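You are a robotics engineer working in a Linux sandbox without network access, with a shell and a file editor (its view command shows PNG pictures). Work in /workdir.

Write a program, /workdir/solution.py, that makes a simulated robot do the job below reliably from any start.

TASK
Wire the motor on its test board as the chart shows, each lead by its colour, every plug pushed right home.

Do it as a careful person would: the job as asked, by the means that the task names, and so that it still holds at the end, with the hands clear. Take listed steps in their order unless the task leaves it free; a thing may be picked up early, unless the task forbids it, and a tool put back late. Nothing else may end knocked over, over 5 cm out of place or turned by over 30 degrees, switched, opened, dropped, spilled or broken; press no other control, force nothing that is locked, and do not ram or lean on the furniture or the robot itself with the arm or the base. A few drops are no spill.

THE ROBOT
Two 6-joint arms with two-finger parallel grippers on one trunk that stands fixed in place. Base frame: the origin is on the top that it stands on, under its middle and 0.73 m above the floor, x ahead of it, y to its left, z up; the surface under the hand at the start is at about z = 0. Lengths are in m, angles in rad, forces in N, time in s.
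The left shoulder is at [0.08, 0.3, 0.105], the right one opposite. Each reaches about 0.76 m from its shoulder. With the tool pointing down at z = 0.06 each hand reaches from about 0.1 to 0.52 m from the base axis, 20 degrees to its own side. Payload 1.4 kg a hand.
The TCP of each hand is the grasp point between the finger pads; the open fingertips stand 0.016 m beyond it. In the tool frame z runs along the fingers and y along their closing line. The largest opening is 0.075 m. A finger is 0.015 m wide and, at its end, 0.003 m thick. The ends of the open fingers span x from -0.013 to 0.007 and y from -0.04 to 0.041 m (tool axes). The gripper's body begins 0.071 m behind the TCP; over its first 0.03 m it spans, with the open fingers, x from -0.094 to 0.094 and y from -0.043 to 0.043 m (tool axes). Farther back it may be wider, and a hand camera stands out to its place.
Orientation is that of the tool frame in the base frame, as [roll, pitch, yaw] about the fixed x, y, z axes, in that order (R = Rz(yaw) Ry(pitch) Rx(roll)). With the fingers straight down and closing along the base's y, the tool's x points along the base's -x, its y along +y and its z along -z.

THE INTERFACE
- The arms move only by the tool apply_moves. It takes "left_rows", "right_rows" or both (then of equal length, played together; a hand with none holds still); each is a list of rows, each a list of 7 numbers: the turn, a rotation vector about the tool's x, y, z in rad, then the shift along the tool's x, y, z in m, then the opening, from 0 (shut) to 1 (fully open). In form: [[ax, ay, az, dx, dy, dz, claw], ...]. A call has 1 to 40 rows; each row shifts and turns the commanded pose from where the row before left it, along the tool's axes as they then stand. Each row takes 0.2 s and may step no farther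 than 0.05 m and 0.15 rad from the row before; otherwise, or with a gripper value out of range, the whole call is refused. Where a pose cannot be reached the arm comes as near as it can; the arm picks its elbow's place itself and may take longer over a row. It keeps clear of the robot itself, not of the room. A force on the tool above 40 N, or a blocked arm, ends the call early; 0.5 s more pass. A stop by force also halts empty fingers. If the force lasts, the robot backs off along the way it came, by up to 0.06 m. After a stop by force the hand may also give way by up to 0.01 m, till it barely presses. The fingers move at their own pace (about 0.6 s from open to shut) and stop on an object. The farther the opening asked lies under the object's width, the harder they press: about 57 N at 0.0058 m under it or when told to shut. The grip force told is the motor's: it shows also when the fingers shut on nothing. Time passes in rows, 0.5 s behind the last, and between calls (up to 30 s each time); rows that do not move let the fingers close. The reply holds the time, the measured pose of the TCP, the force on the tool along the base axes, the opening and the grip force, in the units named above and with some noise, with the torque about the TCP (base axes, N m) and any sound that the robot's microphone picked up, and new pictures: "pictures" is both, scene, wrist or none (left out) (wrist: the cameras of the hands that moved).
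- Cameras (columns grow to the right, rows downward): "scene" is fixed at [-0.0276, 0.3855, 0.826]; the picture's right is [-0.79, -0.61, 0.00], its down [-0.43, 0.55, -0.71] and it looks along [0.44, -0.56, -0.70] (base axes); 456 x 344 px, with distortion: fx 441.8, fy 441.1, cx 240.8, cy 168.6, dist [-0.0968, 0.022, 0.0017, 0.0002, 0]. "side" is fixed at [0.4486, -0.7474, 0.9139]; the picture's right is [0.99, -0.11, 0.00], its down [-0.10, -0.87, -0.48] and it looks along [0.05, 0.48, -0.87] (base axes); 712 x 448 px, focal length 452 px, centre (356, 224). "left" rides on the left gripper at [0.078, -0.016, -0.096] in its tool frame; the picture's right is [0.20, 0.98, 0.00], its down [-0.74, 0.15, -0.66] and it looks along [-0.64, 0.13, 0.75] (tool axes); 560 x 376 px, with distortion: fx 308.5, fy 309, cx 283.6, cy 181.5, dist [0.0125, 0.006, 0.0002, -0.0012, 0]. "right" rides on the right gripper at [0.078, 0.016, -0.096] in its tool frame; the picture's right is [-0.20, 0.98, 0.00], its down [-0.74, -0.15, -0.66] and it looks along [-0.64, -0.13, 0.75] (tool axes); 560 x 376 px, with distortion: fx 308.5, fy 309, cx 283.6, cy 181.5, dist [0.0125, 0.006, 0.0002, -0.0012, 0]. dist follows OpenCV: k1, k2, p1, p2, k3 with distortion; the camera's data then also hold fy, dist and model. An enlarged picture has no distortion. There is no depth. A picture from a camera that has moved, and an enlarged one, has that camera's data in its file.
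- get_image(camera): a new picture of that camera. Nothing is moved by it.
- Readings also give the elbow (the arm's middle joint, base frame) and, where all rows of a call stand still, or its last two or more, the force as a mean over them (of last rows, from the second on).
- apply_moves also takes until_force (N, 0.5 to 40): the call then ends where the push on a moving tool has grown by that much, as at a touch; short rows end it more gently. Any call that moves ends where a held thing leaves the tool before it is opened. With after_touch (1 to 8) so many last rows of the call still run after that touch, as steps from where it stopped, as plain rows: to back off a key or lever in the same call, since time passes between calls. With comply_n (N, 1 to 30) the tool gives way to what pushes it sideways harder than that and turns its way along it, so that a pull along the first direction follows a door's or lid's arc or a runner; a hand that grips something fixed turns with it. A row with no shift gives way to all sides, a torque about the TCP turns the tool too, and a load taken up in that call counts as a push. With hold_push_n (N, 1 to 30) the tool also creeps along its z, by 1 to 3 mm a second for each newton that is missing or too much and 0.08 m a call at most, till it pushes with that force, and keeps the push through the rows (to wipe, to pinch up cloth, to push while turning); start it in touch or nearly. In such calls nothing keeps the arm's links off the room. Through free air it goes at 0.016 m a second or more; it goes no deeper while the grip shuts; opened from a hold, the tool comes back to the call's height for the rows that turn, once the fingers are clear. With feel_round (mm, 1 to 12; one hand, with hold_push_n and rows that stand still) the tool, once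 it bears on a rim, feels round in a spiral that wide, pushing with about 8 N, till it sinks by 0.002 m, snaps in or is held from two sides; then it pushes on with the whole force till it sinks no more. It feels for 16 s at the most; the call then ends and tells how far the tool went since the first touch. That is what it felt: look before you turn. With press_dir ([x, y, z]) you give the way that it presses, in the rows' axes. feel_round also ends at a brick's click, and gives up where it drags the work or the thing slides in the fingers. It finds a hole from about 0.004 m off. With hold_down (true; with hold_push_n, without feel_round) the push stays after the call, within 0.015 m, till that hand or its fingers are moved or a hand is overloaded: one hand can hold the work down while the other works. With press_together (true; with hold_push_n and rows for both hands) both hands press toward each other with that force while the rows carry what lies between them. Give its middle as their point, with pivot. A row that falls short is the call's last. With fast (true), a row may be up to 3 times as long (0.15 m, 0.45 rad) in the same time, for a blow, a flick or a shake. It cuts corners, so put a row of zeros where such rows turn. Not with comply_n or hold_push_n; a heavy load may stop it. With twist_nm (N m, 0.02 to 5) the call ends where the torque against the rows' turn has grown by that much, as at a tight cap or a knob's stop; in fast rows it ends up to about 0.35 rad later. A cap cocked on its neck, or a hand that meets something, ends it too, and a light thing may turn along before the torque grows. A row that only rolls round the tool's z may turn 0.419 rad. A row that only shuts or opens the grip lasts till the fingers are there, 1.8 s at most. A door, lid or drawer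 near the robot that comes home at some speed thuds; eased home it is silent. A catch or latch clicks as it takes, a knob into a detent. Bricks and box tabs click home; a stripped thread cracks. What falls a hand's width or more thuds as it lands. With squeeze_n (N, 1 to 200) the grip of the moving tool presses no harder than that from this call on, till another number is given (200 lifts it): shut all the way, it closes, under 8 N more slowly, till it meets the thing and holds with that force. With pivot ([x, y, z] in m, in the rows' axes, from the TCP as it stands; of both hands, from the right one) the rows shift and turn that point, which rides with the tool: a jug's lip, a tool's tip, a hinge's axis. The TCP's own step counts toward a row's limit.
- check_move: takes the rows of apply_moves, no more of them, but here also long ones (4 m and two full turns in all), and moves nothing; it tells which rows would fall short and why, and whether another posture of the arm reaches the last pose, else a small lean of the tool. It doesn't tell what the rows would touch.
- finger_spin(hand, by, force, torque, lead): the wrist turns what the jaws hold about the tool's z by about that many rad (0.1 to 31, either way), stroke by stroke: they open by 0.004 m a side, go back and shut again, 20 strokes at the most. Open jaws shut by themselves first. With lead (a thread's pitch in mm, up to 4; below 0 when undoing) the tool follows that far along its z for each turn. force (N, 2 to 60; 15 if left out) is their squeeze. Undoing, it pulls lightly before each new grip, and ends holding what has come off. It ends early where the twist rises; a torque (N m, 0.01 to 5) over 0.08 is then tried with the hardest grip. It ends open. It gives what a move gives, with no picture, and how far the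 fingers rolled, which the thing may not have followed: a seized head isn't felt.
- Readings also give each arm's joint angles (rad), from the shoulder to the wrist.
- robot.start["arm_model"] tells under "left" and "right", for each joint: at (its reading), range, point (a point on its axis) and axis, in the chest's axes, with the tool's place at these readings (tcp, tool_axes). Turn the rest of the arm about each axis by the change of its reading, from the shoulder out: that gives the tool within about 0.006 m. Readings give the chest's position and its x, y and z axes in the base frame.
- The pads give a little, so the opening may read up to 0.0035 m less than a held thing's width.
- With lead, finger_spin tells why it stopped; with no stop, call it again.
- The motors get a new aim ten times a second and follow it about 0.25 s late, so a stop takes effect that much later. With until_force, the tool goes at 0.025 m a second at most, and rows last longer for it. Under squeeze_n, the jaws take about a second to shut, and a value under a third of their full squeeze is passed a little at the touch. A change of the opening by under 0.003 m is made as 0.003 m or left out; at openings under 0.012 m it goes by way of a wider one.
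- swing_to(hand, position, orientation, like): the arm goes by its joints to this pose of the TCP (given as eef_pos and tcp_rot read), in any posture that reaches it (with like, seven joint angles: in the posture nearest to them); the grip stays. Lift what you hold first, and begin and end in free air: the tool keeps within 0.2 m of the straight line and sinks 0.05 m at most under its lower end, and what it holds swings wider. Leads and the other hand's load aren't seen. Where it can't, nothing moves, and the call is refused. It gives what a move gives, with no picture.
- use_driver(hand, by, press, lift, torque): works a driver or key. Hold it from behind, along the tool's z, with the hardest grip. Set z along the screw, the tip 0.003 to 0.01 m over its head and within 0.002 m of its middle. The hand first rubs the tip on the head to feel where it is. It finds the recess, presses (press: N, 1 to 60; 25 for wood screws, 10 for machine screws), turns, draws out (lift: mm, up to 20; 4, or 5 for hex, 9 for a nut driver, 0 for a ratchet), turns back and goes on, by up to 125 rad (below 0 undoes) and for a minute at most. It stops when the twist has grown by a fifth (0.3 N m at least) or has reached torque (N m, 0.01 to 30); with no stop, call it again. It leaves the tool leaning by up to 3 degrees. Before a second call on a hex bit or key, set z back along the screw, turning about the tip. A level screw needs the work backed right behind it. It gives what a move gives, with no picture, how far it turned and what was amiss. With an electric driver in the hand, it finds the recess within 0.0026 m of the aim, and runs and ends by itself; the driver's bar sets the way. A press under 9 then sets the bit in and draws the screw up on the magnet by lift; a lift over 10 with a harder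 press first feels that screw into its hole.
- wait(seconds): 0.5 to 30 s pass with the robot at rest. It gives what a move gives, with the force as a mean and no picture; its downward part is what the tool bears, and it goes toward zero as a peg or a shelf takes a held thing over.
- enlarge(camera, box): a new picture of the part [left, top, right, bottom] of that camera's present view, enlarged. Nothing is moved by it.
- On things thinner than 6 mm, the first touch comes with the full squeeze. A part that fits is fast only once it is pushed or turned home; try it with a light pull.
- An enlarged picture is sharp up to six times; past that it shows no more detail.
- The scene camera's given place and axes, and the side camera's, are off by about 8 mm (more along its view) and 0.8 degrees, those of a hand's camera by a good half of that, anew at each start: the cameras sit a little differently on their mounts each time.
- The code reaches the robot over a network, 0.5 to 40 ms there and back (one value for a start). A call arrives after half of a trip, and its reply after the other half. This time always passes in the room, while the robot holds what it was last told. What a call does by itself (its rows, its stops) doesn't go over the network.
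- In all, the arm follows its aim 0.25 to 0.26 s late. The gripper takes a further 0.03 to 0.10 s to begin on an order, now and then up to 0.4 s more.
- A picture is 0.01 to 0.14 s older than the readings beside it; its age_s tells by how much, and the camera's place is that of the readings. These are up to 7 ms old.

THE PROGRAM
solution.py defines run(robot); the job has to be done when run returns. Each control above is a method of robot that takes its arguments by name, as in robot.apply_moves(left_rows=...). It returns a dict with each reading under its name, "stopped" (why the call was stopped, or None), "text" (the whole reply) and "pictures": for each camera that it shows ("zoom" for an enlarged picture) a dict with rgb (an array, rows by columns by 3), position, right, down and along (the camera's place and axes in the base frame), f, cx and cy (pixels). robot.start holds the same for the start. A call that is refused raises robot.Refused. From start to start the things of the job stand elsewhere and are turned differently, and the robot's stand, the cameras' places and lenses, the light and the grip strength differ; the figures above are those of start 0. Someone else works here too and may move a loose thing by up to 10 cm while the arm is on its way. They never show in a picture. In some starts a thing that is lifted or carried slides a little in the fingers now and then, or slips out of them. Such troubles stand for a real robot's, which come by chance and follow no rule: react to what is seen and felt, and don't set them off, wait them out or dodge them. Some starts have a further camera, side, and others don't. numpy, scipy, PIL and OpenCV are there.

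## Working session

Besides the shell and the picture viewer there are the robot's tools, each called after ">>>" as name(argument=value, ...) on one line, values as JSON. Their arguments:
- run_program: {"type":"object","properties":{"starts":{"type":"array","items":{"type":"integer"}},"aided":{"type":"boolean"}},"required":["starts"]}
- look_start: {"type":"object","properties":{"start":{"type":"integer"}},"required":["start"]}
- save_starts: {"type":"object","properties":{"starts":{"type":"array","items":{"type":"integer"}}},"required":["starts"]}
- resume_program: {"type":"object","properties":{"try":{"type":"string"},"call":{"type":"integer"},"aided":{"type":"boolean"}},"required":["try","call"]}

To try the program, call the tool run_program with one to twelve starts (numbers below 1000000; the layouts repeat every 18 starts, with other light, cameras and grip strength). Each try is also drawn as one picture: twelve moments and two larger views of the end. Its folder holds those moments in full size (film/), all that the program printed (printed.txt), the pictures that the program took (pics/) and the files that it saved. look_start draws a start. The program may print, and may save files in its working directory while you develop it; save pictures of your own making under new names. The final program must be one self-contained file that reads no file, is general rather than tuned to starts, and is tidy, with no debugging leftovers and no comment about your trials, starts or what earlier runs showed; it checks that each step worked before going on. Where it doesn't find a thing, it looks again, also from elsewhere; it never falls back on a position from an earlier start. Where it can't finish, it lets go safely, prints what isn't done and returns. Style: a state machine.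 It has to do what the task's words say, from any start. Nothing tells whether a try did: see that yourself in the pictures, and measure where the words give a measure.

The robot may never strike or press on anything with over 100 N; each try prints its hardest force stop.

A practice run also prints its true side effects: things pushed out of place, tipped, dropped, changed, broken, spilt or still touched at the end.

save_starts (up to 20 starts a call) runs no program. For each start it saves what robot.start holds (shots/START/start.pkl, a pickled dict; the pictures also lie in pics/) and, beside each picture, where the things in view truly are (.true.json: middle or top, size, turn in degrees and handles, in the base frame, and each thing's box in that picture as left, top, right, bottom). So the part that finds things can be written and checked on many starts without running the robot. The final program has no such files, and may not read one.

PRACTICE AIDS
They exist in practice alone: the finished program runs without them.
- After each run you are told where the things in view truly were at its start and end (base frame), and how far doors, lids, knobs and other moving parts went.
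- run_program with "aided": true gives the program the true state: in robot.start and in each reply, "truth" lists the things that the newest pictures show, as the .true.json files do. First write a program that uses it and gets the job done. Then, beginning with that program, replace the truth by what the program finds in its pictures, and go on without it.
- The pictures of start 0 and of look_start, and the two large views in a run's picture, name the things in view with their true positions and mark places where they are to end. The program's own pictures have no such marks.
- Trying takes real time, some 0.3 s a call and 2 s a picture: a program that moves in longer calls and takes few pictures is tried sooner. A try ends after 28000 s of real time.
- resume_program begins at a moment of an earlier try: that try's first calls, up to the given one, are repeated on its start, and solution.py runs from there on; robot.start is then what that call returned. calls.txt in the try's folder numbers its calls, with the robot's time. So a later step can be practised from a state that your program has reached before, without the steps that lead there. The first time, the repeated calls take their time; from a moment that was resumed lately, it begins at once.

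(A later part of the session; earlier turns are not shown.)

```bash
cd /workdir; sed -n 330,650p s/i_job.py
```

```text
            return self.hoist
        return self.rear

    def side(self):
        """The side of the board, as the sign of its x, on which the moving arm is to put the lead down."""
        return np.sign(SOCKETS[self.socket][0] if self.arm is self.worker else ap(inv(self.B), self.arm.base)[0])

    def hoist(self):
        """Lift the lead till it hangs free of the others, and pay it out on the bare table beside its sockets."""
        arm, sign = self.arm, self.side()
        for height in (.15, .3, .42, HOIST):
            self.travel(self.over(self.plug.at(.09), height), pace=.5, rest=0)
        arm.send([], rest=6)
        film(self)  #D
        spots = ap(self.B, grid(.28, .37, -.12, .11, .02, 0).reshape(-1, 3) * [sign, 1, 1])
        self.loose[self.colour] = []
        cost = np.abs(np.linalg.norm(spots - self.hole(self.socket), axis=1) - .22) / 2 + np.abs(np.linalg.norm(spots - arm.base, axis=1) - .33) / 2
        spot = spots[(cost - np.minimum(distances(self.clutter(), spots), .17)).argmin()]
        drop, end = spot - .07 * unit(spot - arm.base), ap(self.B, [.22 * sign, SOCKETS[self.socket][1] / 2, 0])
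        self.travel(self.over(drop, HOIST), pace=.4, rest=5)
        for t, height in ((0, .4), (.1, .33), (.5, .25), (.8, .16), (1, .08)):
            self.travel(self.over(drop + t * (end - drop), height), pace=.4, rest=0)
        self.loose[self.colour] = [Plug(spot, unit(spot - end))]
        self.landed = self.colour if arm is self.worker else None
        P('  spot', ap(inv(self.B), spot)); film(self)  #D
        return self.hover if self.upright else self.rear

    def lay(self):
        """Put the plug down where the working arm can take it well."""
        arm, clutter, way, options = self.arm, self.clutter(), np.sign(grip_angle(self.held)), []
        home = ap(self.B, [.25 * self.side(), -.02, 0]) if self.anchor is None else self.anchor
        for at in ap(self.B, grid(-.33, .34, -.24, .1, .03, BODY_RADIUS).reshape(-1, 3)):
            cost = np.linalg.norm(at - home) + 3 * max(.075 - distances(clutter, at[None])[0], 0) + max(ap(inv(self.B), at)[1], 0)
            cost += np.interp(np.linalg.norm(at - self.worker.base), [.15, .27, .38, .6], [.3, 0, 0, .3]) + .3 * np.linalg.norm(at - arm.T[:3, 3])
            for turn in rad([0, -30, 30, -60, 60, -80, 80]):
                axis = heading(bearing(self.worker.base - at) + turn)
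                options.append((cost + .03 * abs(turn), Plug(at + MIDDLE * axis, axis)))
        for _, plug in sorted(options, key=lambda option: option[0]):
            for tilt in sorted(range(0, 36, 5), key=lambda tilt: abs(grip_angle(self.held) - way * np.pi / 2 - rad(tilt))):
                pitch = grip_angle(self.held) - way * np.pi / 2 - rad(tilt)
                T = shifted(Grasp(way, 0, 0, tilt).pose(plug), (.002 + abs(np.sin(pitch)) * (GRIP_BACK if way * pitch < 0 else .018)) * UP)
                q = arm.reach(T)
                if q is not None and arm.room(q, self.solids(), OPEN_TO_PASS, -.02, False) > .005:
                    self.travel(arm.lean(shifted(T, .04 * UP)), pace=.6, rest=0)
                    arm.follow(arm.line(T), pace=.4)
                    self.loose[self.colour].insert(0, plug)
                    self.let_go()
                    P('  laid', ap(inv(self.B), plug.at(MIDDLE)), tilt); film(self)  #D
                    return self.choose
        raise Trouble('no place to lay the plug')

    def rear(self):
        """Turn the plug between the lightly shut fingers, with its tip against the wall of a block."""
        arm, held = self.arm, self.held
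        fit = arm is self.worker and self.grasp.square and self.grasp.way > 0 and self.rearings < 3
        rearing = fit and plan_rearing(arm, held, self.B, self.solids(), self.hole(self.socket) if self.anchor is None else self.anchor)
        if not rearing:
            return self.lay
        self.rearings += 1
        lean, tilt, toward = rearing.lean, rearing.tilt, rearing.toward
        P('  site', ap(inv(self.B), rearing.spot), round(deg(bearing(self.B[:3, :3].T @ toward))), deg([lean, tilt]))  #D
        T = rearing.pose(lean, tilt)
        self.travel(arm.lean(shifted(T, .03 * UP - .016 * toward)), floor=.01, pace=.7, rest=0)
        arm.follow(arm.line(shifted(T, .002 * UP - .01 * toward)), pace=.5)
        arm.settle(shifted(T, -.01 * toward), held.tip, .002, tries=3)
        arm.follow(arm.line(T, step=.004), push=2.5 * toward, point=held.tip, pace=.3)
        rearing.spot = rearing.spot - toward * (arm.miss(T, GRIP_POINT, 0)[:3] @ toward)
        P('  wall', (arm.miss(T, GRIP_POINT, 0)[:3] @ np.c_[toward, UP] * 1000).round(1)); arm.look(IN_HAND, .12); keep('wall', self)  #D
        arm.grip(0, 1)
        push = 3.3
        trace = []  #D
        for _ in range(14):
            if lean < rad(45):
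                tilt += np.clip(rearing.last_tilt - tilt, -rad(7), rad(7))
            aim = arm.lean(rearing.pose(max(lean - rad(12), UPRIGHT_ANGLE), tilt), GRIP_POINT)
            if aim is None:
                break
            arm.follow([aim], push=push * toward, point=GRIP_POINT, pace=.3)
            before, lean = lean, np.arcsin(np.clip((rearing.spot - ap(arm.T, GRIP_POINT)) @ toward / rearing.length, -1, 1))
            trace.append(f'{push:.1f}:{deg(lean):.0f}+{deg(np.arcsin(arm.T[:3, 2] @ -toward)):.0f}/{(ap(arm.T, GRIP_POINT)[2] - rearing.length * np.cos(lean)) * 1000:.0f}')  #D
            if lean + tilt < WORK_ANGLE + rad(4):
                break
            push = np.clip(push + np.interp(before - lean, rad([2, 6, 14]), [.7, 0, -1.]), 1.5, 3 / np.cos(min(lean, rad(65))))
        P('  arc', *trace)  #D
        arm.grip(0)
        self.hold(held_plug(WORK_ANGLE))
        self.shift(.01 * UP - .03 * toward)
        self.held_views, first = [], self.look_in_hand()
        self.shift(.03 * UP)
        self.measure_held(first, self.look_in_hand())
        if not .028 < (self.held.tip - GRIP_POINT) @ self.held.axis < .047:
            raise Trouble('the plug is not held by its body')
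        return self.hover if grip_angle(self.held) < rad(39) else self.rear

    # ---- the states: plugging it in
    def hover(self):
        arm, hole = self.arm, self.hole(self.socket)
        self.bearing = plan_plugging(arm, self.held, hole, self.solids())
        if self.bearing is None:
            raise Trouble('the plug is held askew')
        self.travel(arm.lean(plugging_pose(self.held, hole + .05 * UP, UP, self.bearing)), floor=.04, pace=.7)
        first = self.look_in_hand()
        arm.follow(arm.line(plugging_pose(self.held, hole + .015 * UP, UP, self.bearing), self.held.tip), pace=.5, rest=3)
        self.measure_held(first, self.look_in_hand())
        self.misses = 0
        return self.aim

    def aim(self):
        arm, board = self.arm, self.board_here()[0]
        self.mouth, self.up = ap(board, [*SOCKETS[self.socket], TOP]), board[:3, 2]
        aside = .0013 * heading(2.4 * self.misses) * (self.misses > 1)
        self.goal = plugging_pose(self.held, self.mouth + aside, self.up, self.bearing)
        arm.follow(arm.line(shifted(self.goal, .005 * self.up), self.held.tip, .004), pace=.3)
        miss = arm.settle(shifted(self.goal, .0025 * self.up), self.held.tip, .0008, upright=.3)
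        P('  aimed', round(miss * 1000, 1), self.off())  #D
        return self.enter

    def off(self):  #D
        return (self.arm.miss(self.goal, self.held.tip, 57.3) * [1000, 1000, 1000, 1, 1, 1]).round(1)  #D

    def bear(self, force):
        """Push the held plug along its socket; tells whether it was heard to snap in."""
        return 'snap' in self.arm.follow([self.arm.q], push=-force * self.up, point=self.held.tip, pace=.3)

    def depth(self):
        return (self.mouth - ap(self.arm.T, self.held.tip)) @ self.up

    def enter(self):
        """Set the pin in lightly. If it stands on the rim instead, learn from that touch where its tip is."""
        arm, sunk = self.arm, shifted(self.goal, -.004 * self.up)
        arm.follow(arm.line(sunk, self.held.tip, .003), pace=.2)
        trace = [self.off()[:3]]  #D
        for _ in range(3):
            if self.depth() < .0025:
                arm.settle(sunk, self.held.tip, .0005, upright=.3, tries=1)
                trace.append(self.off()[:3])  #D
        self.bear(8)
        trace.append(self.off()[:3])  #D
        if .0025 < self.depth() < .0065:
            self.bear(13)
        P('  entry', *trace, 'N', self.off())  #D
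        if self.depth() > .0065:
            return self.press
        self.misses += 1
        self.bear(2)
        first, board = self.look_in_hand(), inv(arm.T) @ self.board_here()[0]
        self.shift(.015 * self.up, .3)
        self.measure_held(first, self.look_in_hand())
        mouth, up, eye = ap(board, [*SOCKETS[self.socket], TOP]), board[:3, 2], arm.mount[:3, 3]
        tip = eye + (self.held.tip - eye) * ((mouth - eye) @ up) / ((self.held.tip - eye) @ up)
        P('  MISS', (self.held.tip - mouth) * 1000, (tip - mouth) * 1000)  #D
        if self.misses > 5:
            raise Trouble('the pin does not find the socket')
        if np.linalg.norm(tip - self.held.tip) < .003 and np.linalg.norm(tip - mouth) > .002:
            self.hold(Plug(tip, self.held.axis))
        return self.aim

    def press(self):
        """Push harder by steps, till one step after the snap."""
        snapped = False
        trace = []  #D
        for force in range(15, 37, 3):
            heard = self.bear(force)
            trace.append(f'{force}:{self.off()[2]}/{self.arm.reply[self.arm.hand + "_contact_force"][2]}' + '*' * heard)  #D
            if snapped:
                break
            snapped = heard
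        P('  press', *trace, self.off())  #D
        self.bear(0)
        if snapped or heard or self.socket in self.seated:
            return self.release
        self.withdraw()
        self.misses += 1
        if self.misses > 5:
            raise Trouble('the plug does not snap in')
        self.held_views, first = [], self.look_in_hand()
        self.shift(.01 * self.up, .3)
        self.measure_held(first, self.look_in_hand())
        return self.aim if grip_angle(self.held) < rad(45) else self.lay

    def release(self):
        name = self.socket
        if name not in self.seated:
            self.seated[name] = self.colour
            self.loose[self.colour] = self.loose[self.colour][:self.anchor is None]
        self.looks[name] = 0
        self.proud.discard(name)
        self.let_go()
        self.judge(name, *self.board_here(0))
        film(self)  #D
        return self.choose

    # ---- the states: checking and putting right
    def judge(self, name, board, rims):
        """Take note of a plug that stands proud or is gone; tells whether the picture shows how things are."""
        out = self.standing_out(board, name)
        if out is None and rims[name] > .85:
            del self.seated[name]
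        elif out is not None and out > PROUD:
            self.proud.add(name)
        return out is not None or name not in self.seated

    def inspect(self):
        """Look the plugs over once more, since a dragged cable may have lifted one."""
        names = [name for name in SOCKETS if name in self.seated and self.looks[name] < 3]
        if not names:
            return self.finish
        self.use(self.worker)
        self.socket = None
        names = [name for name in names if np.linalg.norm(self.hole(name) - self.hole(names[0])) < .095]
        for name in names:
            self.looks[name] += 1
        self.face(np.mean([self.hole(name) for name in names], 0) + .02 * UP, .22, .1)
        sight = self.board_here(0)
        for name in names:
            if self.judge(name, *sight):
                self.looks[name] = 3
        return self.choose

    def regrip(self):
        """Take hold of the plug that stands in the socket."""
        self.use(self.worker)
        arm, held, name = self.arm, held_plug(WORK_ANGLE), self.socket
        self.bearing = plan_plugging(arm, held, self.hole(name), self.solids())
        if self.bearing is None:
            raise Trouble('the plug in the socket is out of reach')
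        arm.gap = OPEN_TO_PASS + .004
        self.travel(arm.lean(plugging_pose(held, self.hole(name) + .03 * UP, UP, self.bearing)))
        board = self.board_here(0)[0]
        out = self.standing_out(board, name) or 0
        self.mouth, self.up = ap(board, [*SOCKETS[name], TOP]), board[:3, 2]
        self.goal = plugging_pose(held, self.mouth, self.up, self.bearing)
        T = shifted(self.goal, (out - PIN_LENGTH) * self.up)
        arm.follow(arm.line(T), pace=.4)
        arm.settle(T, GRIP_POINT, .0015, tries=4)
        arm.grip(0)
        if not self.grips():
            raise Trouble('the grip missed the plug')
        self.hold(held)

    def reseat(self):
        self.presses[self.socket] += 1
        self.regrip()
        return self.press

    def withdraw(self):
        """Pull the held plug, harder by steps, till its pin is clear of the socket."""
        self.bear(-3)
        for force in range(6, 37, 3):
            if self.depth() < .002:
                self.bear(0)
                self.arm.follow(self.arm.line(shifted(self.goal, .015 * self.up), self.held.tip), pace=.4)
                return
            self.bear(-force)
            P('  pull', force, self.off())  #D
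        self.bear(0)
        self.let_go()
        raise Trouble('the plug does not come out')

    def unplug(self):
        """Draw the lead's first plug again, so that the lead can be paid out afresh."""
        self.socket = next(name for name in self.wiring[self.colour] if name in self.seated)
        self.regrip()
        self.withdraw()
        del self.seated[self.socket]
        self.anchor, self.upright, self.held_views, self.setbacks = None, True, [], 0
        self.shift(.03 * UP)
        self.plug = self.held.moved(self.arm.T)
        return self.hoist

    def drop(self):
        self.let_go()
        return self.choose

    def finish(self):
        if self.arm is not None:
            self.park()
        film(self, .3)  #D
        return None

    def recover(self, state):
        """The state that follows when one has had trouble."""
        self.setbacks += 1
        if state == self.finish:
            return None
        if self.wiring is None:
            return self.find_board if self.setbacks < 3 else self.finish
        if self.held and self.grips() and self.socket not in self.seated and state not in (self.lay, self.drop):
            return self.lay
        if self.arm.gap == 0:
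            return self.drop
        if self.anchor is not None and state in (self.seek, self.plan, self.approach, self.pick) and self.setbacks % 3 == 0:
            return self.unplug
        return self.choose

    def report(self):
        if self.wiring is None:
            print('Not done: the board or the chart was not made out, so nothing is wired.')
        for colour, names in (self.wiring or {}).items():
            for name in names:
                if name not in self.seated:
                    print(f'Not done: the {colour} lead is not plugged into {name}.')
                elif name in self.proud:
                    print(f'Not done: the {colour} plug in {name} is not right home.')


def run(robot):
    job = Job(robot)
    state = job.find_board
    while state:
        P(state.__name__, getattr(job, 'colour', ''), getattr(job, 'socket', ''), 'call', robot.calls)  #D
        try:
            state = state()
        except (Trouble, ValueError) as why:
            P('TROUBLE', why if isinstance(why, Trouble) else traceback.format_exc()); film(job)  #D
            TROUBLES.append(why)  #D
            if len(TROUBLES) > STOP: return  #D
            state = job.recover(state)
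        if robot.calls > LIMIT: return  #D
    job.report()
```

```bash
cd /workdir; cat s/d_room.py; sed -n 1,50p s/c_board.py; cat s/g_plugs.py
```

```text
# ---------------------------------------------------------------- the room
CHART_SIZE, CHART_LEAN = (.42, .3), rad(30)
CHART_FACE = twist([0, 0, .005, np.pi / 2 - CHART_LEAN, 0, 0])
FINGER = np.array([(.002, .002, .012, .004), (-.004, .004, -.002, .008), (-.003, .008, -.022, .011), (-.024, .006, -.025, .008),
                   (-.008, .014, -.05, .015), (-.034, .008, -.035, .009), (-.045, .01, -.045, .012), (-.075, .012, -.06, .015)])
PALM = np.array([(x, y, -.088, .02) for x in (-.075, -.045, -.01) for y in (-.025, .025)] +
                [(-.044, 0, -.125, .035), (-.044, 0, -.17, .035), (.035, 0, -.125, .012), (.06, 0, -.11, .014)])


def solid(T, box, top, bottom=0., rounding=0.):
    """An upright box in the frame T, with its sides swollen by `rounding`."""
    low, high = np.array([box[0], box[2], bottom]), np.array([box[1], box[3], top])
    return np.r_[inv(T @ frame(p=(low + high) / 2))[:3].ravel(), (high - low) / 2, rounding]


def post(T, at, radius, top):
    return solid(T, (at[0], at[0], at[1], at[1]), top, rounding=radius)


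def cube(at, half):
    return solid(frame(p=at), (-half, half, -half, half), half, -half)


def board_solids(B):
    return [solid(B, PLATE, .018), solid(B, MAINS, .047), solid(B, (-.048, .06, .03, .11), .097), solid(B, (-.072, -.04, .065, .075), .062),
            post(B, (.125, .067), .017, .087)] + [solid(B, block, TOP) for block in BLOCKS]


def chart_solids(C):
    half = CHART_SIZE[0] / 2
    return [solid(C @ CHART_FACE, (-half, half, 0, CHART_SIZE[1]), 0, -.01), solid(C, (-half, half, 0, .195), .008),
            solid(C, (-half + .03, half - .03, .08, .195), .14)]


def distances(solids, P):
    """From each point to the nearest solid."""
    M = solids[:, :12].reshape(-1, 3, 4)
    d = np.maximum(np.abs(M[:, :, :3] @ P.T + M[:, :, 3:]) - solids[:, 12:15, None], 0)
    return np.hypot(np.maximum(np.hypot(d[:, 0], d[:, 1]) - solids[:, 15:], 0), d[:, 2]).min(0)


def cast(eye, rays, solids):
    """Where rays that point downward meet the solids or the table."""
    P = eye + 0 * rays
    for _ in range(50):
        P = P + rays * np.minimum(distances(solids, P), P[:, 2] / -rays[:, 2])[:, None]
    return P


def fingers(gap):
    """Balls (place and radius) that stand for the two fingers, tip first."""
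    one = FINGER + [0, gap / 2, 0, 0]
    return np.stack([one, one * [1, -1, 1, 1]], 1).reshape(-1, 4)


# --------------------------------------------------------------- the board
# Its own axes: x from the supply block to the capacitor's block, y from the sockets to the motor.
TOP, DISC = .05, .008
SOCKETS = dict(L=(-.1090, .0097), N=(-.1090, -.0354), PE=(-.1090, -.0805), U1=(-.0377, -.0354), U2=(-.0377, -.0805),
               E=(.0069, -.0805), Z1=(.0516, -.0354), Z2=(.0516, -.0805), C1=(.1258, -.0354), C2=(.1258, -.0805))
BLOCKS = [(-.1561, -.0863, -.1054, .0449), (-.0608, .0742, -.1054, .0047), (.0977, .1544, -.1054, .0047)]
PLATE, MAINS = (-.165, .165, -.115, .115), (-.146, -.097, .062, .102)
HOLES = np.array([(x, y, TOP) for x, y in SOCKETS.values()])


def inside(P, box, margin=0.):
    return (P[..., 0] > box[0] - margin) & (P[..., 0] < box[1] + margin) & (P[..., 1] > box[2] - margin) & (P[..., 1] < box[3] + margin)


def search_board(view, step=.004):
    """The board's rough pose from its white blocks, yellow box and dark plate, and how well they match."""
    G = grid(-.15, .95, -.8, .8, step, TOP)
    top = view.sample(view.pixels(G), cv2.GaussianBlur(view.rgb, (0, 0), .7))
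    bright = np.nan_to_num(top).min(-1)
    maps = [(likeness(top, 'white') * ramp(bright, 70, 130)).astype(np.float32), likeness(top, 'yellow'), likeness(top, 'wood')]
    T = grid(-.22, .2201, -.22, .2201, step, 0)
    best = (0, None)
    for yaw in rad(np.arange(0, 360, 4)):
        P = T @ rotv(UP * yaw)
        blocks = sum(inside(P, b) for b in BLOCKS) > 0
        rim = ~blocks & (sum(inside(P, b, .03) for b in BLOCKS) > 0)
        box, plate = inside(P, MAINS), inside(P, PLATE) & ~blocks
        masks = blocks / blocks.sum() - rim / rim.sum(), .4 * box / box.sum(), .6 * plate / plate.sum() - .6 * blocks / blocks.sum()
        score = sum(cv2.filter2D(m, -1, k.astype(np.float32), borderType=cv2.BORDER_CONSTANT) for m, k in zip(maps, masks))
        i = np.unravel_index(score.argmax(), score.shape)
        if score[i] > best[0]:
            best = (score[i], flat(*G[i][:2], yaw))
    return best


def find_discs(view, CB, step=.0015):
    """Socket discs (dark in blue on a white block) near the board as expected, in the board's plane."""
    G = grid(-.24, .24, -.2, .12, step, TOP)
    top = view.sample(view.project(ap(CB, G)))
    blue = np.nan_to_num(top[..., 2])
    K = grid(-.012, .0121, -.012, .0121, step, 0)
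    r, angle = np.hypot(K[..., 0], K[..., 1]), np.arctan2(K[..., 1], K[..., 0])

    def mean(mask):
        return cv2.filter2D(blue, -1, (mask / mask.sum()).astype(np.float32))

    sectors = [np.cos(angle - k * np.pi / 3) > .86 for k in range(6)]
    within = np.max([mean((r > .003) & (r < .0062) & s) for s in sectors], 0)


# --------------------------------------------------------------- the plugs
# The plug's side, from the pin's tip to the cable: how far back, and the radius there.
PROFILE = np.array([(0, 1), (2.5, 1.9), (16.8, 1.9), (16.8, 5.5), (17.3, 6), (44.7, 6), (46.8, 4.5), (46.8, 3.8), (54.8, 2.6)]) / 1000
PIN_RADIUS, PIN_LENGTH, BODY_RADIUS, MIDDLE = .002, .0168, .006, .0315


def spots(along, across, outline=0):
    return np.array([(a, b, 0, outline) for a in along for b in across]) / 1000


# What a plug looks like: whether gold or its own colour is meant, marks as plug_points takes them, and a weight.
LOOSE_PATTERN = [(False, spots([20, 24, 28, 32, 36, 40, 43], [-4, 0, 4]), 1.), (False, spots([50, 53, 57, 61], [0]), .4),
                 (True, spots([3, 6, 9], [0]), .4), (False, spots([21, 28, 35, 42], [-8.5, 8.5]), -.6),
                 (False, spots([12, 14], [-4.5, 4.5], 4.5), -.6), (False, spots([51, 55], [-5.5, 5.5], -3), -.4)]
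HELD_PATTERN = [(False, spots([20, 23, 26, 32], [-4.5, 0, 4.5]), 1.), (True, spots([-3, -6], [0]), -.7), (True, spots([2, 5, 8], [0]), .3),
                (False, spots([17.5], [-3, 3], 4), .4), (False, spots([15], [-4, 4], 4.5), -.5), (False, spots([20, 23, 26], [-7.5, 7.5]), -.5)]


class Plug:
    """A plug by its pin's tip and its direction toward that tip."""

    def __init__(self, tip, axis, score=0.):
        self.tip, self.axis, self.score = np.asarray(tip, float), unit(axis), score

    def at(self, back):
        return self.tip - np.multiply.outer(back, self.axis)

    def moved(self, T):
        return Plug(ap(T, self.tip), self.axis @ T[:3, :3].T, self.score)


def plug_points(tip, axis, marks):
    """Points of plugs seen from the origin. A mark is: back from the tip, across the view, toward the camera, toward the tip's outline."""
    across = unit(np.cross(axis, tip))[..., None, :]
    tip, axis = tip[..., None, :], axis[..., None, :]
    middle = tip - marks[:, :1] * axis
    away = np.sign((middle * axis).sum(-1, keepdims=True))
    return middle + marks[:, 1:2] * across + (marks[:, 2:3] + away * marks[:, 3:]) * np.cross(axis, across)


def plug_edges(profile=PROFILE):
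    """Marks on the plug's outline and ridges, each with a second one a little way along its edge."""
    tip, nose, root, front, shoulder, taper, rear, cone, end = profile
    pairs = []
    for a, b, count in ((nose, root, 5), (shoulder, taper, 14), (cone, end, 4)):
        pairs += [[(*(a + (t + dt) * (b - a)) * [1, side], 0, 0) for dt in (0, .02)] for t in np.linspace(.12, .85, count) for side in (-1, 1)]
    for (s, r), angles in ((front, (22, 35, 45, 55, 62, 118, 125, 135, 145, 158)), (tip, (60, 75, 90, 105, 120))):
        pairs += [[(s, r * np.cos(a), 0, r * np.sin(a)) for a in rad([b, b + 3])] for b in angles]
    for (s, r), angles in ((taper, range(45, 136, 15)), (rear, range(45, 136, 15)), (end, (65, 90, 115))):
        pairs += [[(s, r * np.cos(a), r * np.sin(a), 0) for a in rad([b, b + 3])] for b in angles]
    return np.swapaxes(pairs, 0, 1)


def colour_maps(rgb, colour, blur):
    return [cv2.GaussianBlur(likeness(rgb, name), (0, 0), blur) for name in (colour, 'gold')]


def match_plugs(view, maps, guesses, pattern):
    """How well the colours of a picture bear out each of many plugs, given in the camera's axes."""
    tips, axes = np.reshape(guesses.tip, (-1, 3)), np.reshape(guesses.axis, (-1, 3))
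    return sum(weight * np.nan_to_num(view.sample(view.project(plug_points(tips, axes, marks)), maps[int(gold)])).mean(1)
               for gold, marks, weight in pattern)


def find_loose(view, colour, supports, screens):
    """Plugs of a colour that seem to lie level on the table or the `supports` and not behind the `screens`; the best first."""
    maps, eye = colour_maps(view.rgb, colour, .7), view.T[:3, 3]
    depth = cv2.distanceTransform((maps[0] > .5).astype(np.uint8), cv2.DIST_L2, 5)
    rows, columns = np.nonzero((depth >= 2.5) & (depth > ndi.maximum_filter(depth, 5) - .7))
    if not len(rows):
        return []
    rays = view.rays(np.c_[columns, rows])
    girth = depth[rows, columns] / view.f[0] * eye[2] / np.maximum(-rays[:, 2], 1e-3) * (rays @ view.T[:3, 2]) ** 1.5 / BODY_RADIUS
    rays = rays[(girth > .55) & (girth < 2.5) & (rays[:, 2] < -.2)]
    rays = rays[::1 + len(rays) // 500]
    hits = cast(eye, rays, np.r_[supports, screens])
    middles = (hits + rays * BODY_RADIUS / rays[:, 2:])[(distances(screens, hits) > .002) & (np.linalg.norm(hits - eye, axis=1) < .7)]
    if not len(middles):
        return []

    def match(middles, yaws):
        middles, yaws = np.repeat(middles, len(yaws), 0), np.tile(yaws, len(middles))
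        axes = np.c_[np.cos(yaws), np.sin(yaws), 0 * yaws]
        guesses = Plug(middles + MIDDLE * axes, axes)
        guesses.score = match_plugs(view, maps, guesses.moved(inv(view.T)), LOOSE_PATTERN)
        return guesses

    rough, plugs = match(middles, rad(np.arange(0, 360, 10))), []
    free = rough.score > .7
    while free.any() and len(plugs) < 5:
        i = np.argmax(rough.score * free)
        middle = rough.at(MIDDLE)[i]
        near = grid(-.006, .0061, -.002, .0021, .001, 0).reshape(-1, 3) @ rotv(UP * bearing(rough.axis[i])).T
        fine = match(middle + near, bearing(rough.axis[i]) + rad(np.arange(-8, 9, 2)))
        best = fine.score > fine.score.max() - .02
        plugs.append(Plug(fine.tip[best].mean(0), fine.axis[best].mean(0), fine.score.max()))
        free &= np.linalg.norm(np.cross(rough.at(MIDDLE) - middle, rough.axis[i]), axis=1) + \
            np.maximum(np.abs((rough.at(MIDDLE) - middle) @ rough.axis[i]) - .025, 0) > .008
    return sorted(plugs, key=lambda plug: -plug.score)


def trace_plug(view, images, plug, marks, reach):
    """Near each mark the edge that the images share: its pixel, its normal and how distinct it is."""
    uv, beside = (view.project(plug_points(plug.tip, plug.axis, m)) for m in marks)
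    normal = unit(beside - uv) @ [[0, 1], [-1, 0]]
    offsets = np.arange(-reach - 2, reach + 2, .5)
    slopes = [np.nan_to_num(np.linalg.norm(np.gradient(view.sample(uv[:, None] + normal[:, None] * offsets[:, None], image), axis=1), axis=2))
              for image in images]
    slope = np.sum(slopes, 0)
    shared = np.sqrt(np.minimum(slopes, .3)).mean(0) * (1 - .4 * (offsets / reach) ** 2) * (slope == ndi.maximum_filter1d(slope, 5, axis=1))
    near = shared[:, 3:-3].argmax(1)[:, None] + np.arange(7)
    mass = np.take_along_axis(slope, near, 1) ** 3 + 1e-12
    return uv + normal * ((mass * offsets[near]).sum(1) / mass.sum(1))[:, None], normal, ramp(shared.max(1), .15, .35)


def slide_plug(view, images, plug, marks):
    """The plug moved along its axis to where the images show the most of its edges."""
    tips = plug.at(np.arange(-.006, .006, .0002))
    uv, beside = (view.project(plug_points(tips, plug.axis + 0 * tips, m)) for m in marks)
    step = 1.5 * unit(beside - uv) @ [[0, 1], [-1, 0]]
    slopes = [np.linalg.norm(view.sample(uv + step, image) - view.sample(uv - step, image), axis=2) for image in images]
    return Plug(tips[np.sqrt(np.minimum(np.nan_to_num(slopes), 1.5)).mean((0, 2)).argmax()], plug.axis)


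def fit_plug(view, images, plug, marks, penalty, worth=None):
    """Fit a plug, in the camera's axes, to the edges of the images. Its score is the share of the marks that agree."""
    for k, reach in enumerate(view.f[0] / np.linalg.norm(plug.tip) * np.array([.003, .002, .0013, .0008, .0005])):
        if k == 1:
            plug = slide_plug(view, images, plug, marks)
        found, normal, weight = trace_plug(view, images, plug, marks, reach)

        def misses(x):
            guess = Plug(plug.tip + x[:3], plug.axis + x[3:])
            off = ((view.project(plug_points(guess.tip, guess.axis, marks[0])) - found) * normal).sum(1) / (.13 * reach)
            return np.r_[weight * np.sign(off) * np.sqrt(np.log1p(off ** 2)), penalty(guess), x[3:] @ plug.axis / .01]

        fit = least_squares(misses, np.zeros(6), x_scale=[.001] * 3 + [.02] * 3, method='lm', ftol=1e-3)
        plug = Plug(plug.tip + fit.x[:3], plug.axis + fit.x[3:])
    off = ((view.project(plug_points(plug.tip, plug.axis, marks[0])) - found) * normal).sum(1)
    plug.score = np.average(weight / (1 + (off / .6) ** 2), weights=worth) - .01 * np.sum(np.square(penalty(plug)))
    return plug


def edge_image(view):
    return np.sqrt(cv2.GaussianBlur(view.whole, (0, 0), .7) + 4)


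def fit_loose(view, rough):
    """A loose plug's full pose from its outline in an enlarged picture."""
    def penalty(plug):
        plug = plug.moved(view.T)
        off = np.array([(plug.at(MIDDLE) - rough.at(MIDDLE))[2] / .003, plug.axis[2] / .06])
        return np.r_[1.5 * np.sign(off) * np.sqrt(np.log1p(off ** 2)), np.cross(plug.axis, rough.axis)[2] / .2]

    image, middle, fits = np.sqrt(cv2.GaussianBlur(view.rgb, (0, 0), .7) + 4), rough.at(MIDDLE), []
    ray = unit(middle - view.T[:3, 3])
    for pitch, nearer in ((0, 0), (0, .012), (.3, .006), (-.3, .006)):
        axis = unit(rough.axis + pitch * UP)
        start = Plug(middle - nearer * ray + MIDDLE * axis, axis)
        fits.append(fit_plug(view, [image], start.moved(inv(view.T)), plug_edges(), penalty).moved(view.T))
    return max(fits, key=lambda plug: plug.score)


def fit_standing(view, colour, home):
    """How far a plug stands out of its socket, where it would be `home`, and how well the picture bears that out."""
    home, marks = home.moved(inv(view.T)), plug_edges()
    image = np.sqrt(cv2.GaussianBlur(view.rgb, (0, 0), .7) + 4)

    def penalty(plug):
        return np.r_[np.cross(plug.tip - home.tip, home.axis) / .0003, np.cross(plug.axis, home.axis) / .008]

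    plug = max((fit_plug(view, [image], Plug(home.at(out), home.axis), marks[:, marks[0, :, 0] > PIN_LENGTH - 1e-4], penalty)
                for out in (0, .004, .01)), key=lambda plug: plug.score)
    tint = match_plugs(view, colour_maps(view.rgb, colour, 2), plug, LOOSE_PATTERN[:1])[0]
    return (home.tip - plug.tip) @ home.axis, plug.score * ramp(tint, .2, .5)


GRIP_POINT = np.array([-.003, 0, .01])


def grip_angle(plug):
    """How far a held plug is turned from the fingers' line toward the camera."""
    return np.arctan2(plug.axis[0], plug.axis[2])


def find_held(views, mount, colour, starts=(), angles=range(15, 56, 5)):
    """The plug between the fingers, in the tool's axes, from views of one and the same part of the camera's picture."""
    view, images = views[0], [edge_image(view) for view in views]
    maps = np.mean([colour_maps(view.whole, colour, 2) for view in views], 0)
    ahead, y, off = np.reshape(np.meshgrid(np.arange(.024, .05, .001), np.linspace(-.002, .002, 7), np.linspace(-.004, .004, 3)), (3, -1, 1))

    def penalty(plug):
        plug = plug.moved(mount)
        return [plug.at(.035)[1] / .0015, plug.axis[1] / .025, (np.cross(plug.tip - GRIP_POINT, plug.axis)[1] - .002) / .004,
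                (grip_angle(plug) - rad(30)) / rad(20)]

    starts = [plug.moved(inv(mount)) for plug in starts]
    for angle in rad(angles):
        axis = np.array([np.sin(angle), 0, np.cos(angle)])
        guesses = Plug(GRIP_POINT + ahead * axis + y * [0, 1, 0] + off * np.cross([0, 1, 0], axis), axis + 0 * y).moved(inv(mount))
        starts.append(Plug(guesses.tip[match_plugs(view, maps, guesses, HELD_PATTERN).argmax()], guesses.axis[0]))
    fits, marks = [], plug_edges()
    back, across, _, outline = marks[0].T
    worth = np.select([back < .001, outline > 0, back < .035], [3, 2, 1], .2)
    fingertips = view.project(ap(inv(mount), (FINGERTIP + [0, .005, 0]) * [(1, -1, 1), (1, 1, 1)]))
    for plug in starts:
        uv = view.project(plug_points(plug.tip, plug.axis, marks[0]))
        free = (np.abs(across) < .0058) | (uv[:, 1] < np.interp(uv[:, 0], *fingertips.T) - 3)
        plug = fit_plug(view, images, plug, marks[:, free], penalty, worth[free])
        plug.score = .7 * plug.score + .3 * match_plugs(view, maps, plug, HELD_PATTERN)[0]
        fits.append(plug.moved(mount))
    DBG[:] = fits  #D
    return max(fits, key=lambda plug: plug.score)
DBG = []  #D
```

```bash
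cd /workdir; grep -A25 Traceback runs/040_start5/log.txt | tail -30; grep -A25 Traceback runs/040_start14/log.txt | tail -30; cat w/odd.py; cat w/f.py; cat w/l.sh; cat w/c2.py; cat w/t20.py; cat w/lib.py
```

```text
Traceback (most recent call last):
  File "solution.py", line 1799, in run
    try:_run(Counted(robot))
        ~~~~^^^^^^^^^^^^^^^^
  File "solution.py", line 1750, in run
    state = state()
  File "solution.py", line 1361, in seek
    seen = self.face(place, distance) and self.survey()
           ~~~~~~~~~^^^^^^^^^^^^^^^^^
  File "solution.py", line 1205, in face
    self.travel(q, floor=.06)
    ~~~~~~~~~~~^^^^^^^^^^^^^^
  File "solution.py", line 1162, in travel
    self.arm.follow(self.arm.route(q, self.solids(.12), floor=floor, leash=leash), pace=pace, rest=rest)
    ~~~~~~~~~~~~~~~^^^^^^^^^^^^^^^^^^^^^^^^^^^^^^^^^^^^^^^^^^^^^^^^^^^^^^^^^^^^^^^^^^^^^^^^^^^^^^^^^^^^^
  File "solution.py", line 528, in follow
    self.anchor()
    ~~~~~~~~~~~^^
  File "solution.py", line 481, in anchor
    self.note(self.robot.swing_to(hand=self.hand, position=self.read_pose[:3, 3].tolist(),
              ~~~~~~~~~~~~~~~~~~~^^^^^^^^^^^^^^^^^^^^^^^^^^^^^^^^^^^^^^^^^^^^^^^^^^^^^^^^^
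  File "solution.py", line 1791, in g
    s.calls+=1;r=f(**k)
                 ~^^^^^
Traceback (most recent call last):
  File "solution.py", line 1799, in run
    try:_run(Counted(robot))
        ~~~~^^^^^^^^^^^^^^^^
  File "solution.py", line 1750, in run
    state = state()
  File "solution.py", line 1481, in lay
    self.travel(arm.lean(shifted(T, .04 * UP)), pace=.6, rest=0)
    ~~~~~~~~~~~^^^^^^^^^^^^^^^^^^^^^^^^^^^^^^^^^^^^^^^^^^^^^^^^^
  File "solution.py", line 1162, in travel
    self.arm.follow(self.arm.route(q, self.solids(.12), floor=floor, leash=leash), pace=pace, rest=rest)
    ~~~~~~~~~~~~~~~^^^^^^^^^^^^^^^^^^^^^^^^^^^^^^^^^^^^^^^^^^^^^^^^^^^^^^^^^^^^^^^^^^^^^^^^^^^^^^^^^^^^^
  File "solution.py", line 528, in follow
    self.anchor()
    ~~~~~~~~~~~^^
  File "solution.py", line 481, in anchor
    self.note(self.robot.swing_to(hand=self.hand, position=self.read_pose[:3, 3].tolist(),
              ~~~~~~~~~~~~~~~~~~~^^^^^^^^^^^^^^^^^^^^^^^^^^^^^^^^^^^^^^^^^^^^^^^^^^^^^^^^^
  File "solution.py", line 1791, in g
    s.calls+=1;r=f(**k)
                 ~^^^^^
import sys,glob,re
for d in sorted(glob.glob(f'/workdir/runs/{sys.argv[1]}*')):
    try:L=open(d+'/log.txt').read().split('\n')
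    except Exception as e:print(d,e);continue
    st='';out=[];n={}
    for l in L:
        w=l.split()
        if not w:continue
        if 'call' in w and not l.startswith(' '):
            st=f"{w[0]} {w[-3]}@{w[-1]}";n[w[0]]=n.get(w[0],0)+1
            if w[0] in('reseat','unplug'):out.append(st.upper())
        if w[0]=='cal':out.append(f'cal {w[1][0]} {w[2]} {w[3]} {w[4]}')
        if w[0]=='chart':out.append(f"chart {w[1]} {'None' if 'None' in l else ''}")
        if w[0] in('TROUBLE','Traceback') or 'Error' in w[0]:out.append(f'[{st}: {l[8:70] if w[0]=="TROUBLE" else l[:90]}]')
        if w[0] in('MISS','ASTRAY'):out.append(f'{w[0]}({st})')
        if w[0]=='press' and l.startswith(' ') and '*' not in l:out.append(f'NOSNAP({st})')
        if w[0]=='out' and (float(w[2])>1.3 or float(w[3])<.45):out.append(f'out({st}:{w[1]} {w[2]} {w[3]})')
        if w[0]=='held' and float(w[-1])<.75:out.append(f'weak({st} {w[-1]})')
    print(d[14:],st,'|',' '.join(f'{k}{n.get(k,0)}' for k in('pick','hoist','lay','rear','enter','release')),'|',' '.join(out))
# f.py run tag(s) cols scale [first [count]]
exec(open('/workdir/w/lib.py').read())
a=sys.argv;d=last() if a[1]=='-' else glob.glob(f'/workdir/runs/{a[1]}*')[0];R=[r for r in load(d) if r['tag'] in a[2].split(',')]
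sel=list(enumerate(R))
if len(a)>5:
    sel=[sel[int(i)] for i in a[5].split(',') if i] if ',' in a[5] else sel[int(a[5]):][:int(a[6]) if len(a)>6 else 99]
ims=[]
for n,r in sel:
    if 'im' in r:ims.append(label(np.ascontiguousarray(r['im'][...,::-1]),r['text']));continue
    v=fat(r['v']);im=bgr(v.whole)
    for c,ps in r.get('loose',{}).items():
        for tip,ax,sc in ps:
            uv=v.pixels(np.array([tip,tip-.055*ax]));dots(im,uv[0],(0,255,255),2);dots(im,uv[1],(255,0,255),2);cv2.putText(im,f'{c[:2]}{sc:.1f}',tuple(uv[1].astype(int)),0,.45,(0,255,255),1)
    if 'held' in r:
        p=Plug(*r['held']).moved(inv(r['mount']));dots(im,v.project(plug_points(p.tip,p.axis,plug_edges()[0])),(0,255,255))
    if 'fit' in r:
        p=Plug(*r['fit']).moved(inv(v.T));dots(im,v.project(plug_points(p.tip,p.axis,plug_edges()[0])),(0,255,255))
    if r.get('CB') is not None:dots(im,v.project(ap(r['CB'],EDGE)),(255,0,255))
    ims.append(label(im,f"{n} {r['tag']} {r['socket']}"))
print(d,len(R));show(ims,int(a[3]),float(a[4]))
#!/bin/bash
# compact log: l.sh run [from-pattern]
d=$(ls -d /workdir/runs/${1/-/}* | tail -1); echo $d
python3 - "$d" "$2" <<'F'
import sys,re
L=open(sys.argv[1]+'/log.txt').read().split('\n');skip=sys.argv[2] or 'choose|approach|  gap|enter |press |release|hover|aim |plan |pick |  wall|chart|read_chart|find_board|hoist|rear '
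out=''
for l in L:
    if re.match('^('+skip+')',l):continue
    l=re.sub(r'(\d\.\d)\d\d(?=[ \]])',r'\1',l) if re.match(r'  (lying|held|joint|board|grip|MISS)',l) else l
    l=re.sub(r'\s+',' ',l).replace('[ ','[').replace(' ]',']')
    out+=('\n' if not l.startswith(' ') or re.match(' (site|aimed)',l) else ' |')+l
print(out)
F
exec(open('/workdir/w/lib.py').read())
d=glob.glob(f'/workdir/runs/{sys.argv[1]}*')[0]
C,A=pickle.load(open(d+'/calls.pkl','rb'));R=load(d);B=R[[i for i,r in enumerate(R) if 'B' in r][-1]]['B']
for lo,hi in np.reshape([int(x) for x in sys.argv[2:]],(-1,2)):
  for n,name,k,odd,r in C:
    if lo<=n<=hi:
        h='left' if 'left_rows' in k or k.get('hand')=='left' else 'right'
        T=inv(B)@frame(Rot.from_euler('xyz',r[h+'_tcp_rot']).as_matrix(),r[h+'_eef_pos'])
        print(n,k.get(h+'_rows',name),k.get('squeeze_n',''),(ap(T,GRIP_POINT)*1000).round(1),deg(np.arcsin(-T[2,0])).round(1),(np.array(r[h+'_contact_force'])@B[:3,:3]).round(),r[h+'_finger_gap'],r[h+'_gripper_force'],' '.join(odd)[:60])
  print()
exec(open('w/lib.py').read())
L=pickle.load(open('w/layouts.pkl','rb'))
class Rb:pass
W=dict(brown=['L','U1'],blue=['N','U2'],green=['PE','E'],red=['C1','Z1'],white=['C2','Z2'])
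for s in range(18):
    rb=Rb();rb.start=pickle.load(open(f'shots/{s}/start.pkl','rb'));j=Job(rb);j.B,j.C=L[s];j.wiring=W
    j.worker=min(j.arms,key=lambda a:np.linalg.norm(a.base-j.B[:3,3]));row=''
    for a in j.arms:a.read=np.array([np.sign(a.base[1])*.6,-.55,.35,1,0,0])
    for c in ORDER:
        for name in j.ends(c):
            j.socket=name;j.arm=j.worker;S=j.solids()
            ok=''.join('+-'[plan_plugging(j.arm,held_plug(rad(a)),j.hole(name),S) is None] for a in(22,28,33,39))
            if ok!='++++':
                j.arm=j.other();S=j.solids();bs=[plan_plugging(j.arm,held_plug(rad(a)),j.hole(name),S) for a in(15,22,28,33,39)]
                row+=f' {name}({np.linalg.norm((j.hole(name)-j.worker.base)[:2]):.3f}/{np.linalg.norm((j.hole(name)-j.arm.base)[:2]):.3f}) {ok} ['+' '.join('--' if b is None else '%.0f'%deg(wrap(b-bearing(j.arm.base-j.hole(name)))) for b in bs)+']'
            j.seated[name]=c
    print(s,row)
import glob,pickle,json,sys,os,time
sys.path.insert(0,'/workdir/w')
for f in sorted(glob.glob('/workdir/s/*.py')):exec(compile(open(f).read(),f,'exec'))
from mont import tile
np.set_printoptions(precision=4,suppress=True,linewidth=170)
def truth(s,name):
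    out=[]
    for f in glob.glob(f'/workdir/shots/{s}/pics/*.true.json'):
        for t in json.load(open(f))['things']:
            if t['name']==name and all(t['centre']!=o['centre'] for o in out):out.append(t)
    return out
def bgr(v): return np.ascontiguousarray(np.clip(np.nan_to_num(v.rgb if hasattr(v,'rgb') else v),0,255)[...,::-1].astype('u1'))
def dots(im,uv,c,r=1):
    for u in np.reshape(uv,(-1,2)):
        if np.abs(u).max()<3000:cv2.circle(im,tuple((u*16).astype(int)),r*16,c,-1,cv2.LINE_AA,4)
def show(ims,cols,s=1,name='/workdir/w/a.png'):
    cv2.imwrite(name,tile([cv2.resize(i,None,fx=s,fy=s,interpolation=cv2.INTER_AREA if s<1 else cv2.INTER_CUBIC) for i in ims],cols))
def fat(d):
    v=View.__new__(View);v.__dict__.update(d);v.whole=d['whole'].astype('f4');v.rgb=np.where(d['mask'][...,None],np.float32(np.nan),v.whole);return v
def last(): return sorted(glob.glob('/workdir/runs/*'))[-1]
def load(d=None): return pickle.load(open((d or last())+'/log.pkl','rb'))
def label(im,t): cv2.putText(im,str(t),(4,18),0,.6,(0,255,255),2);return im
```

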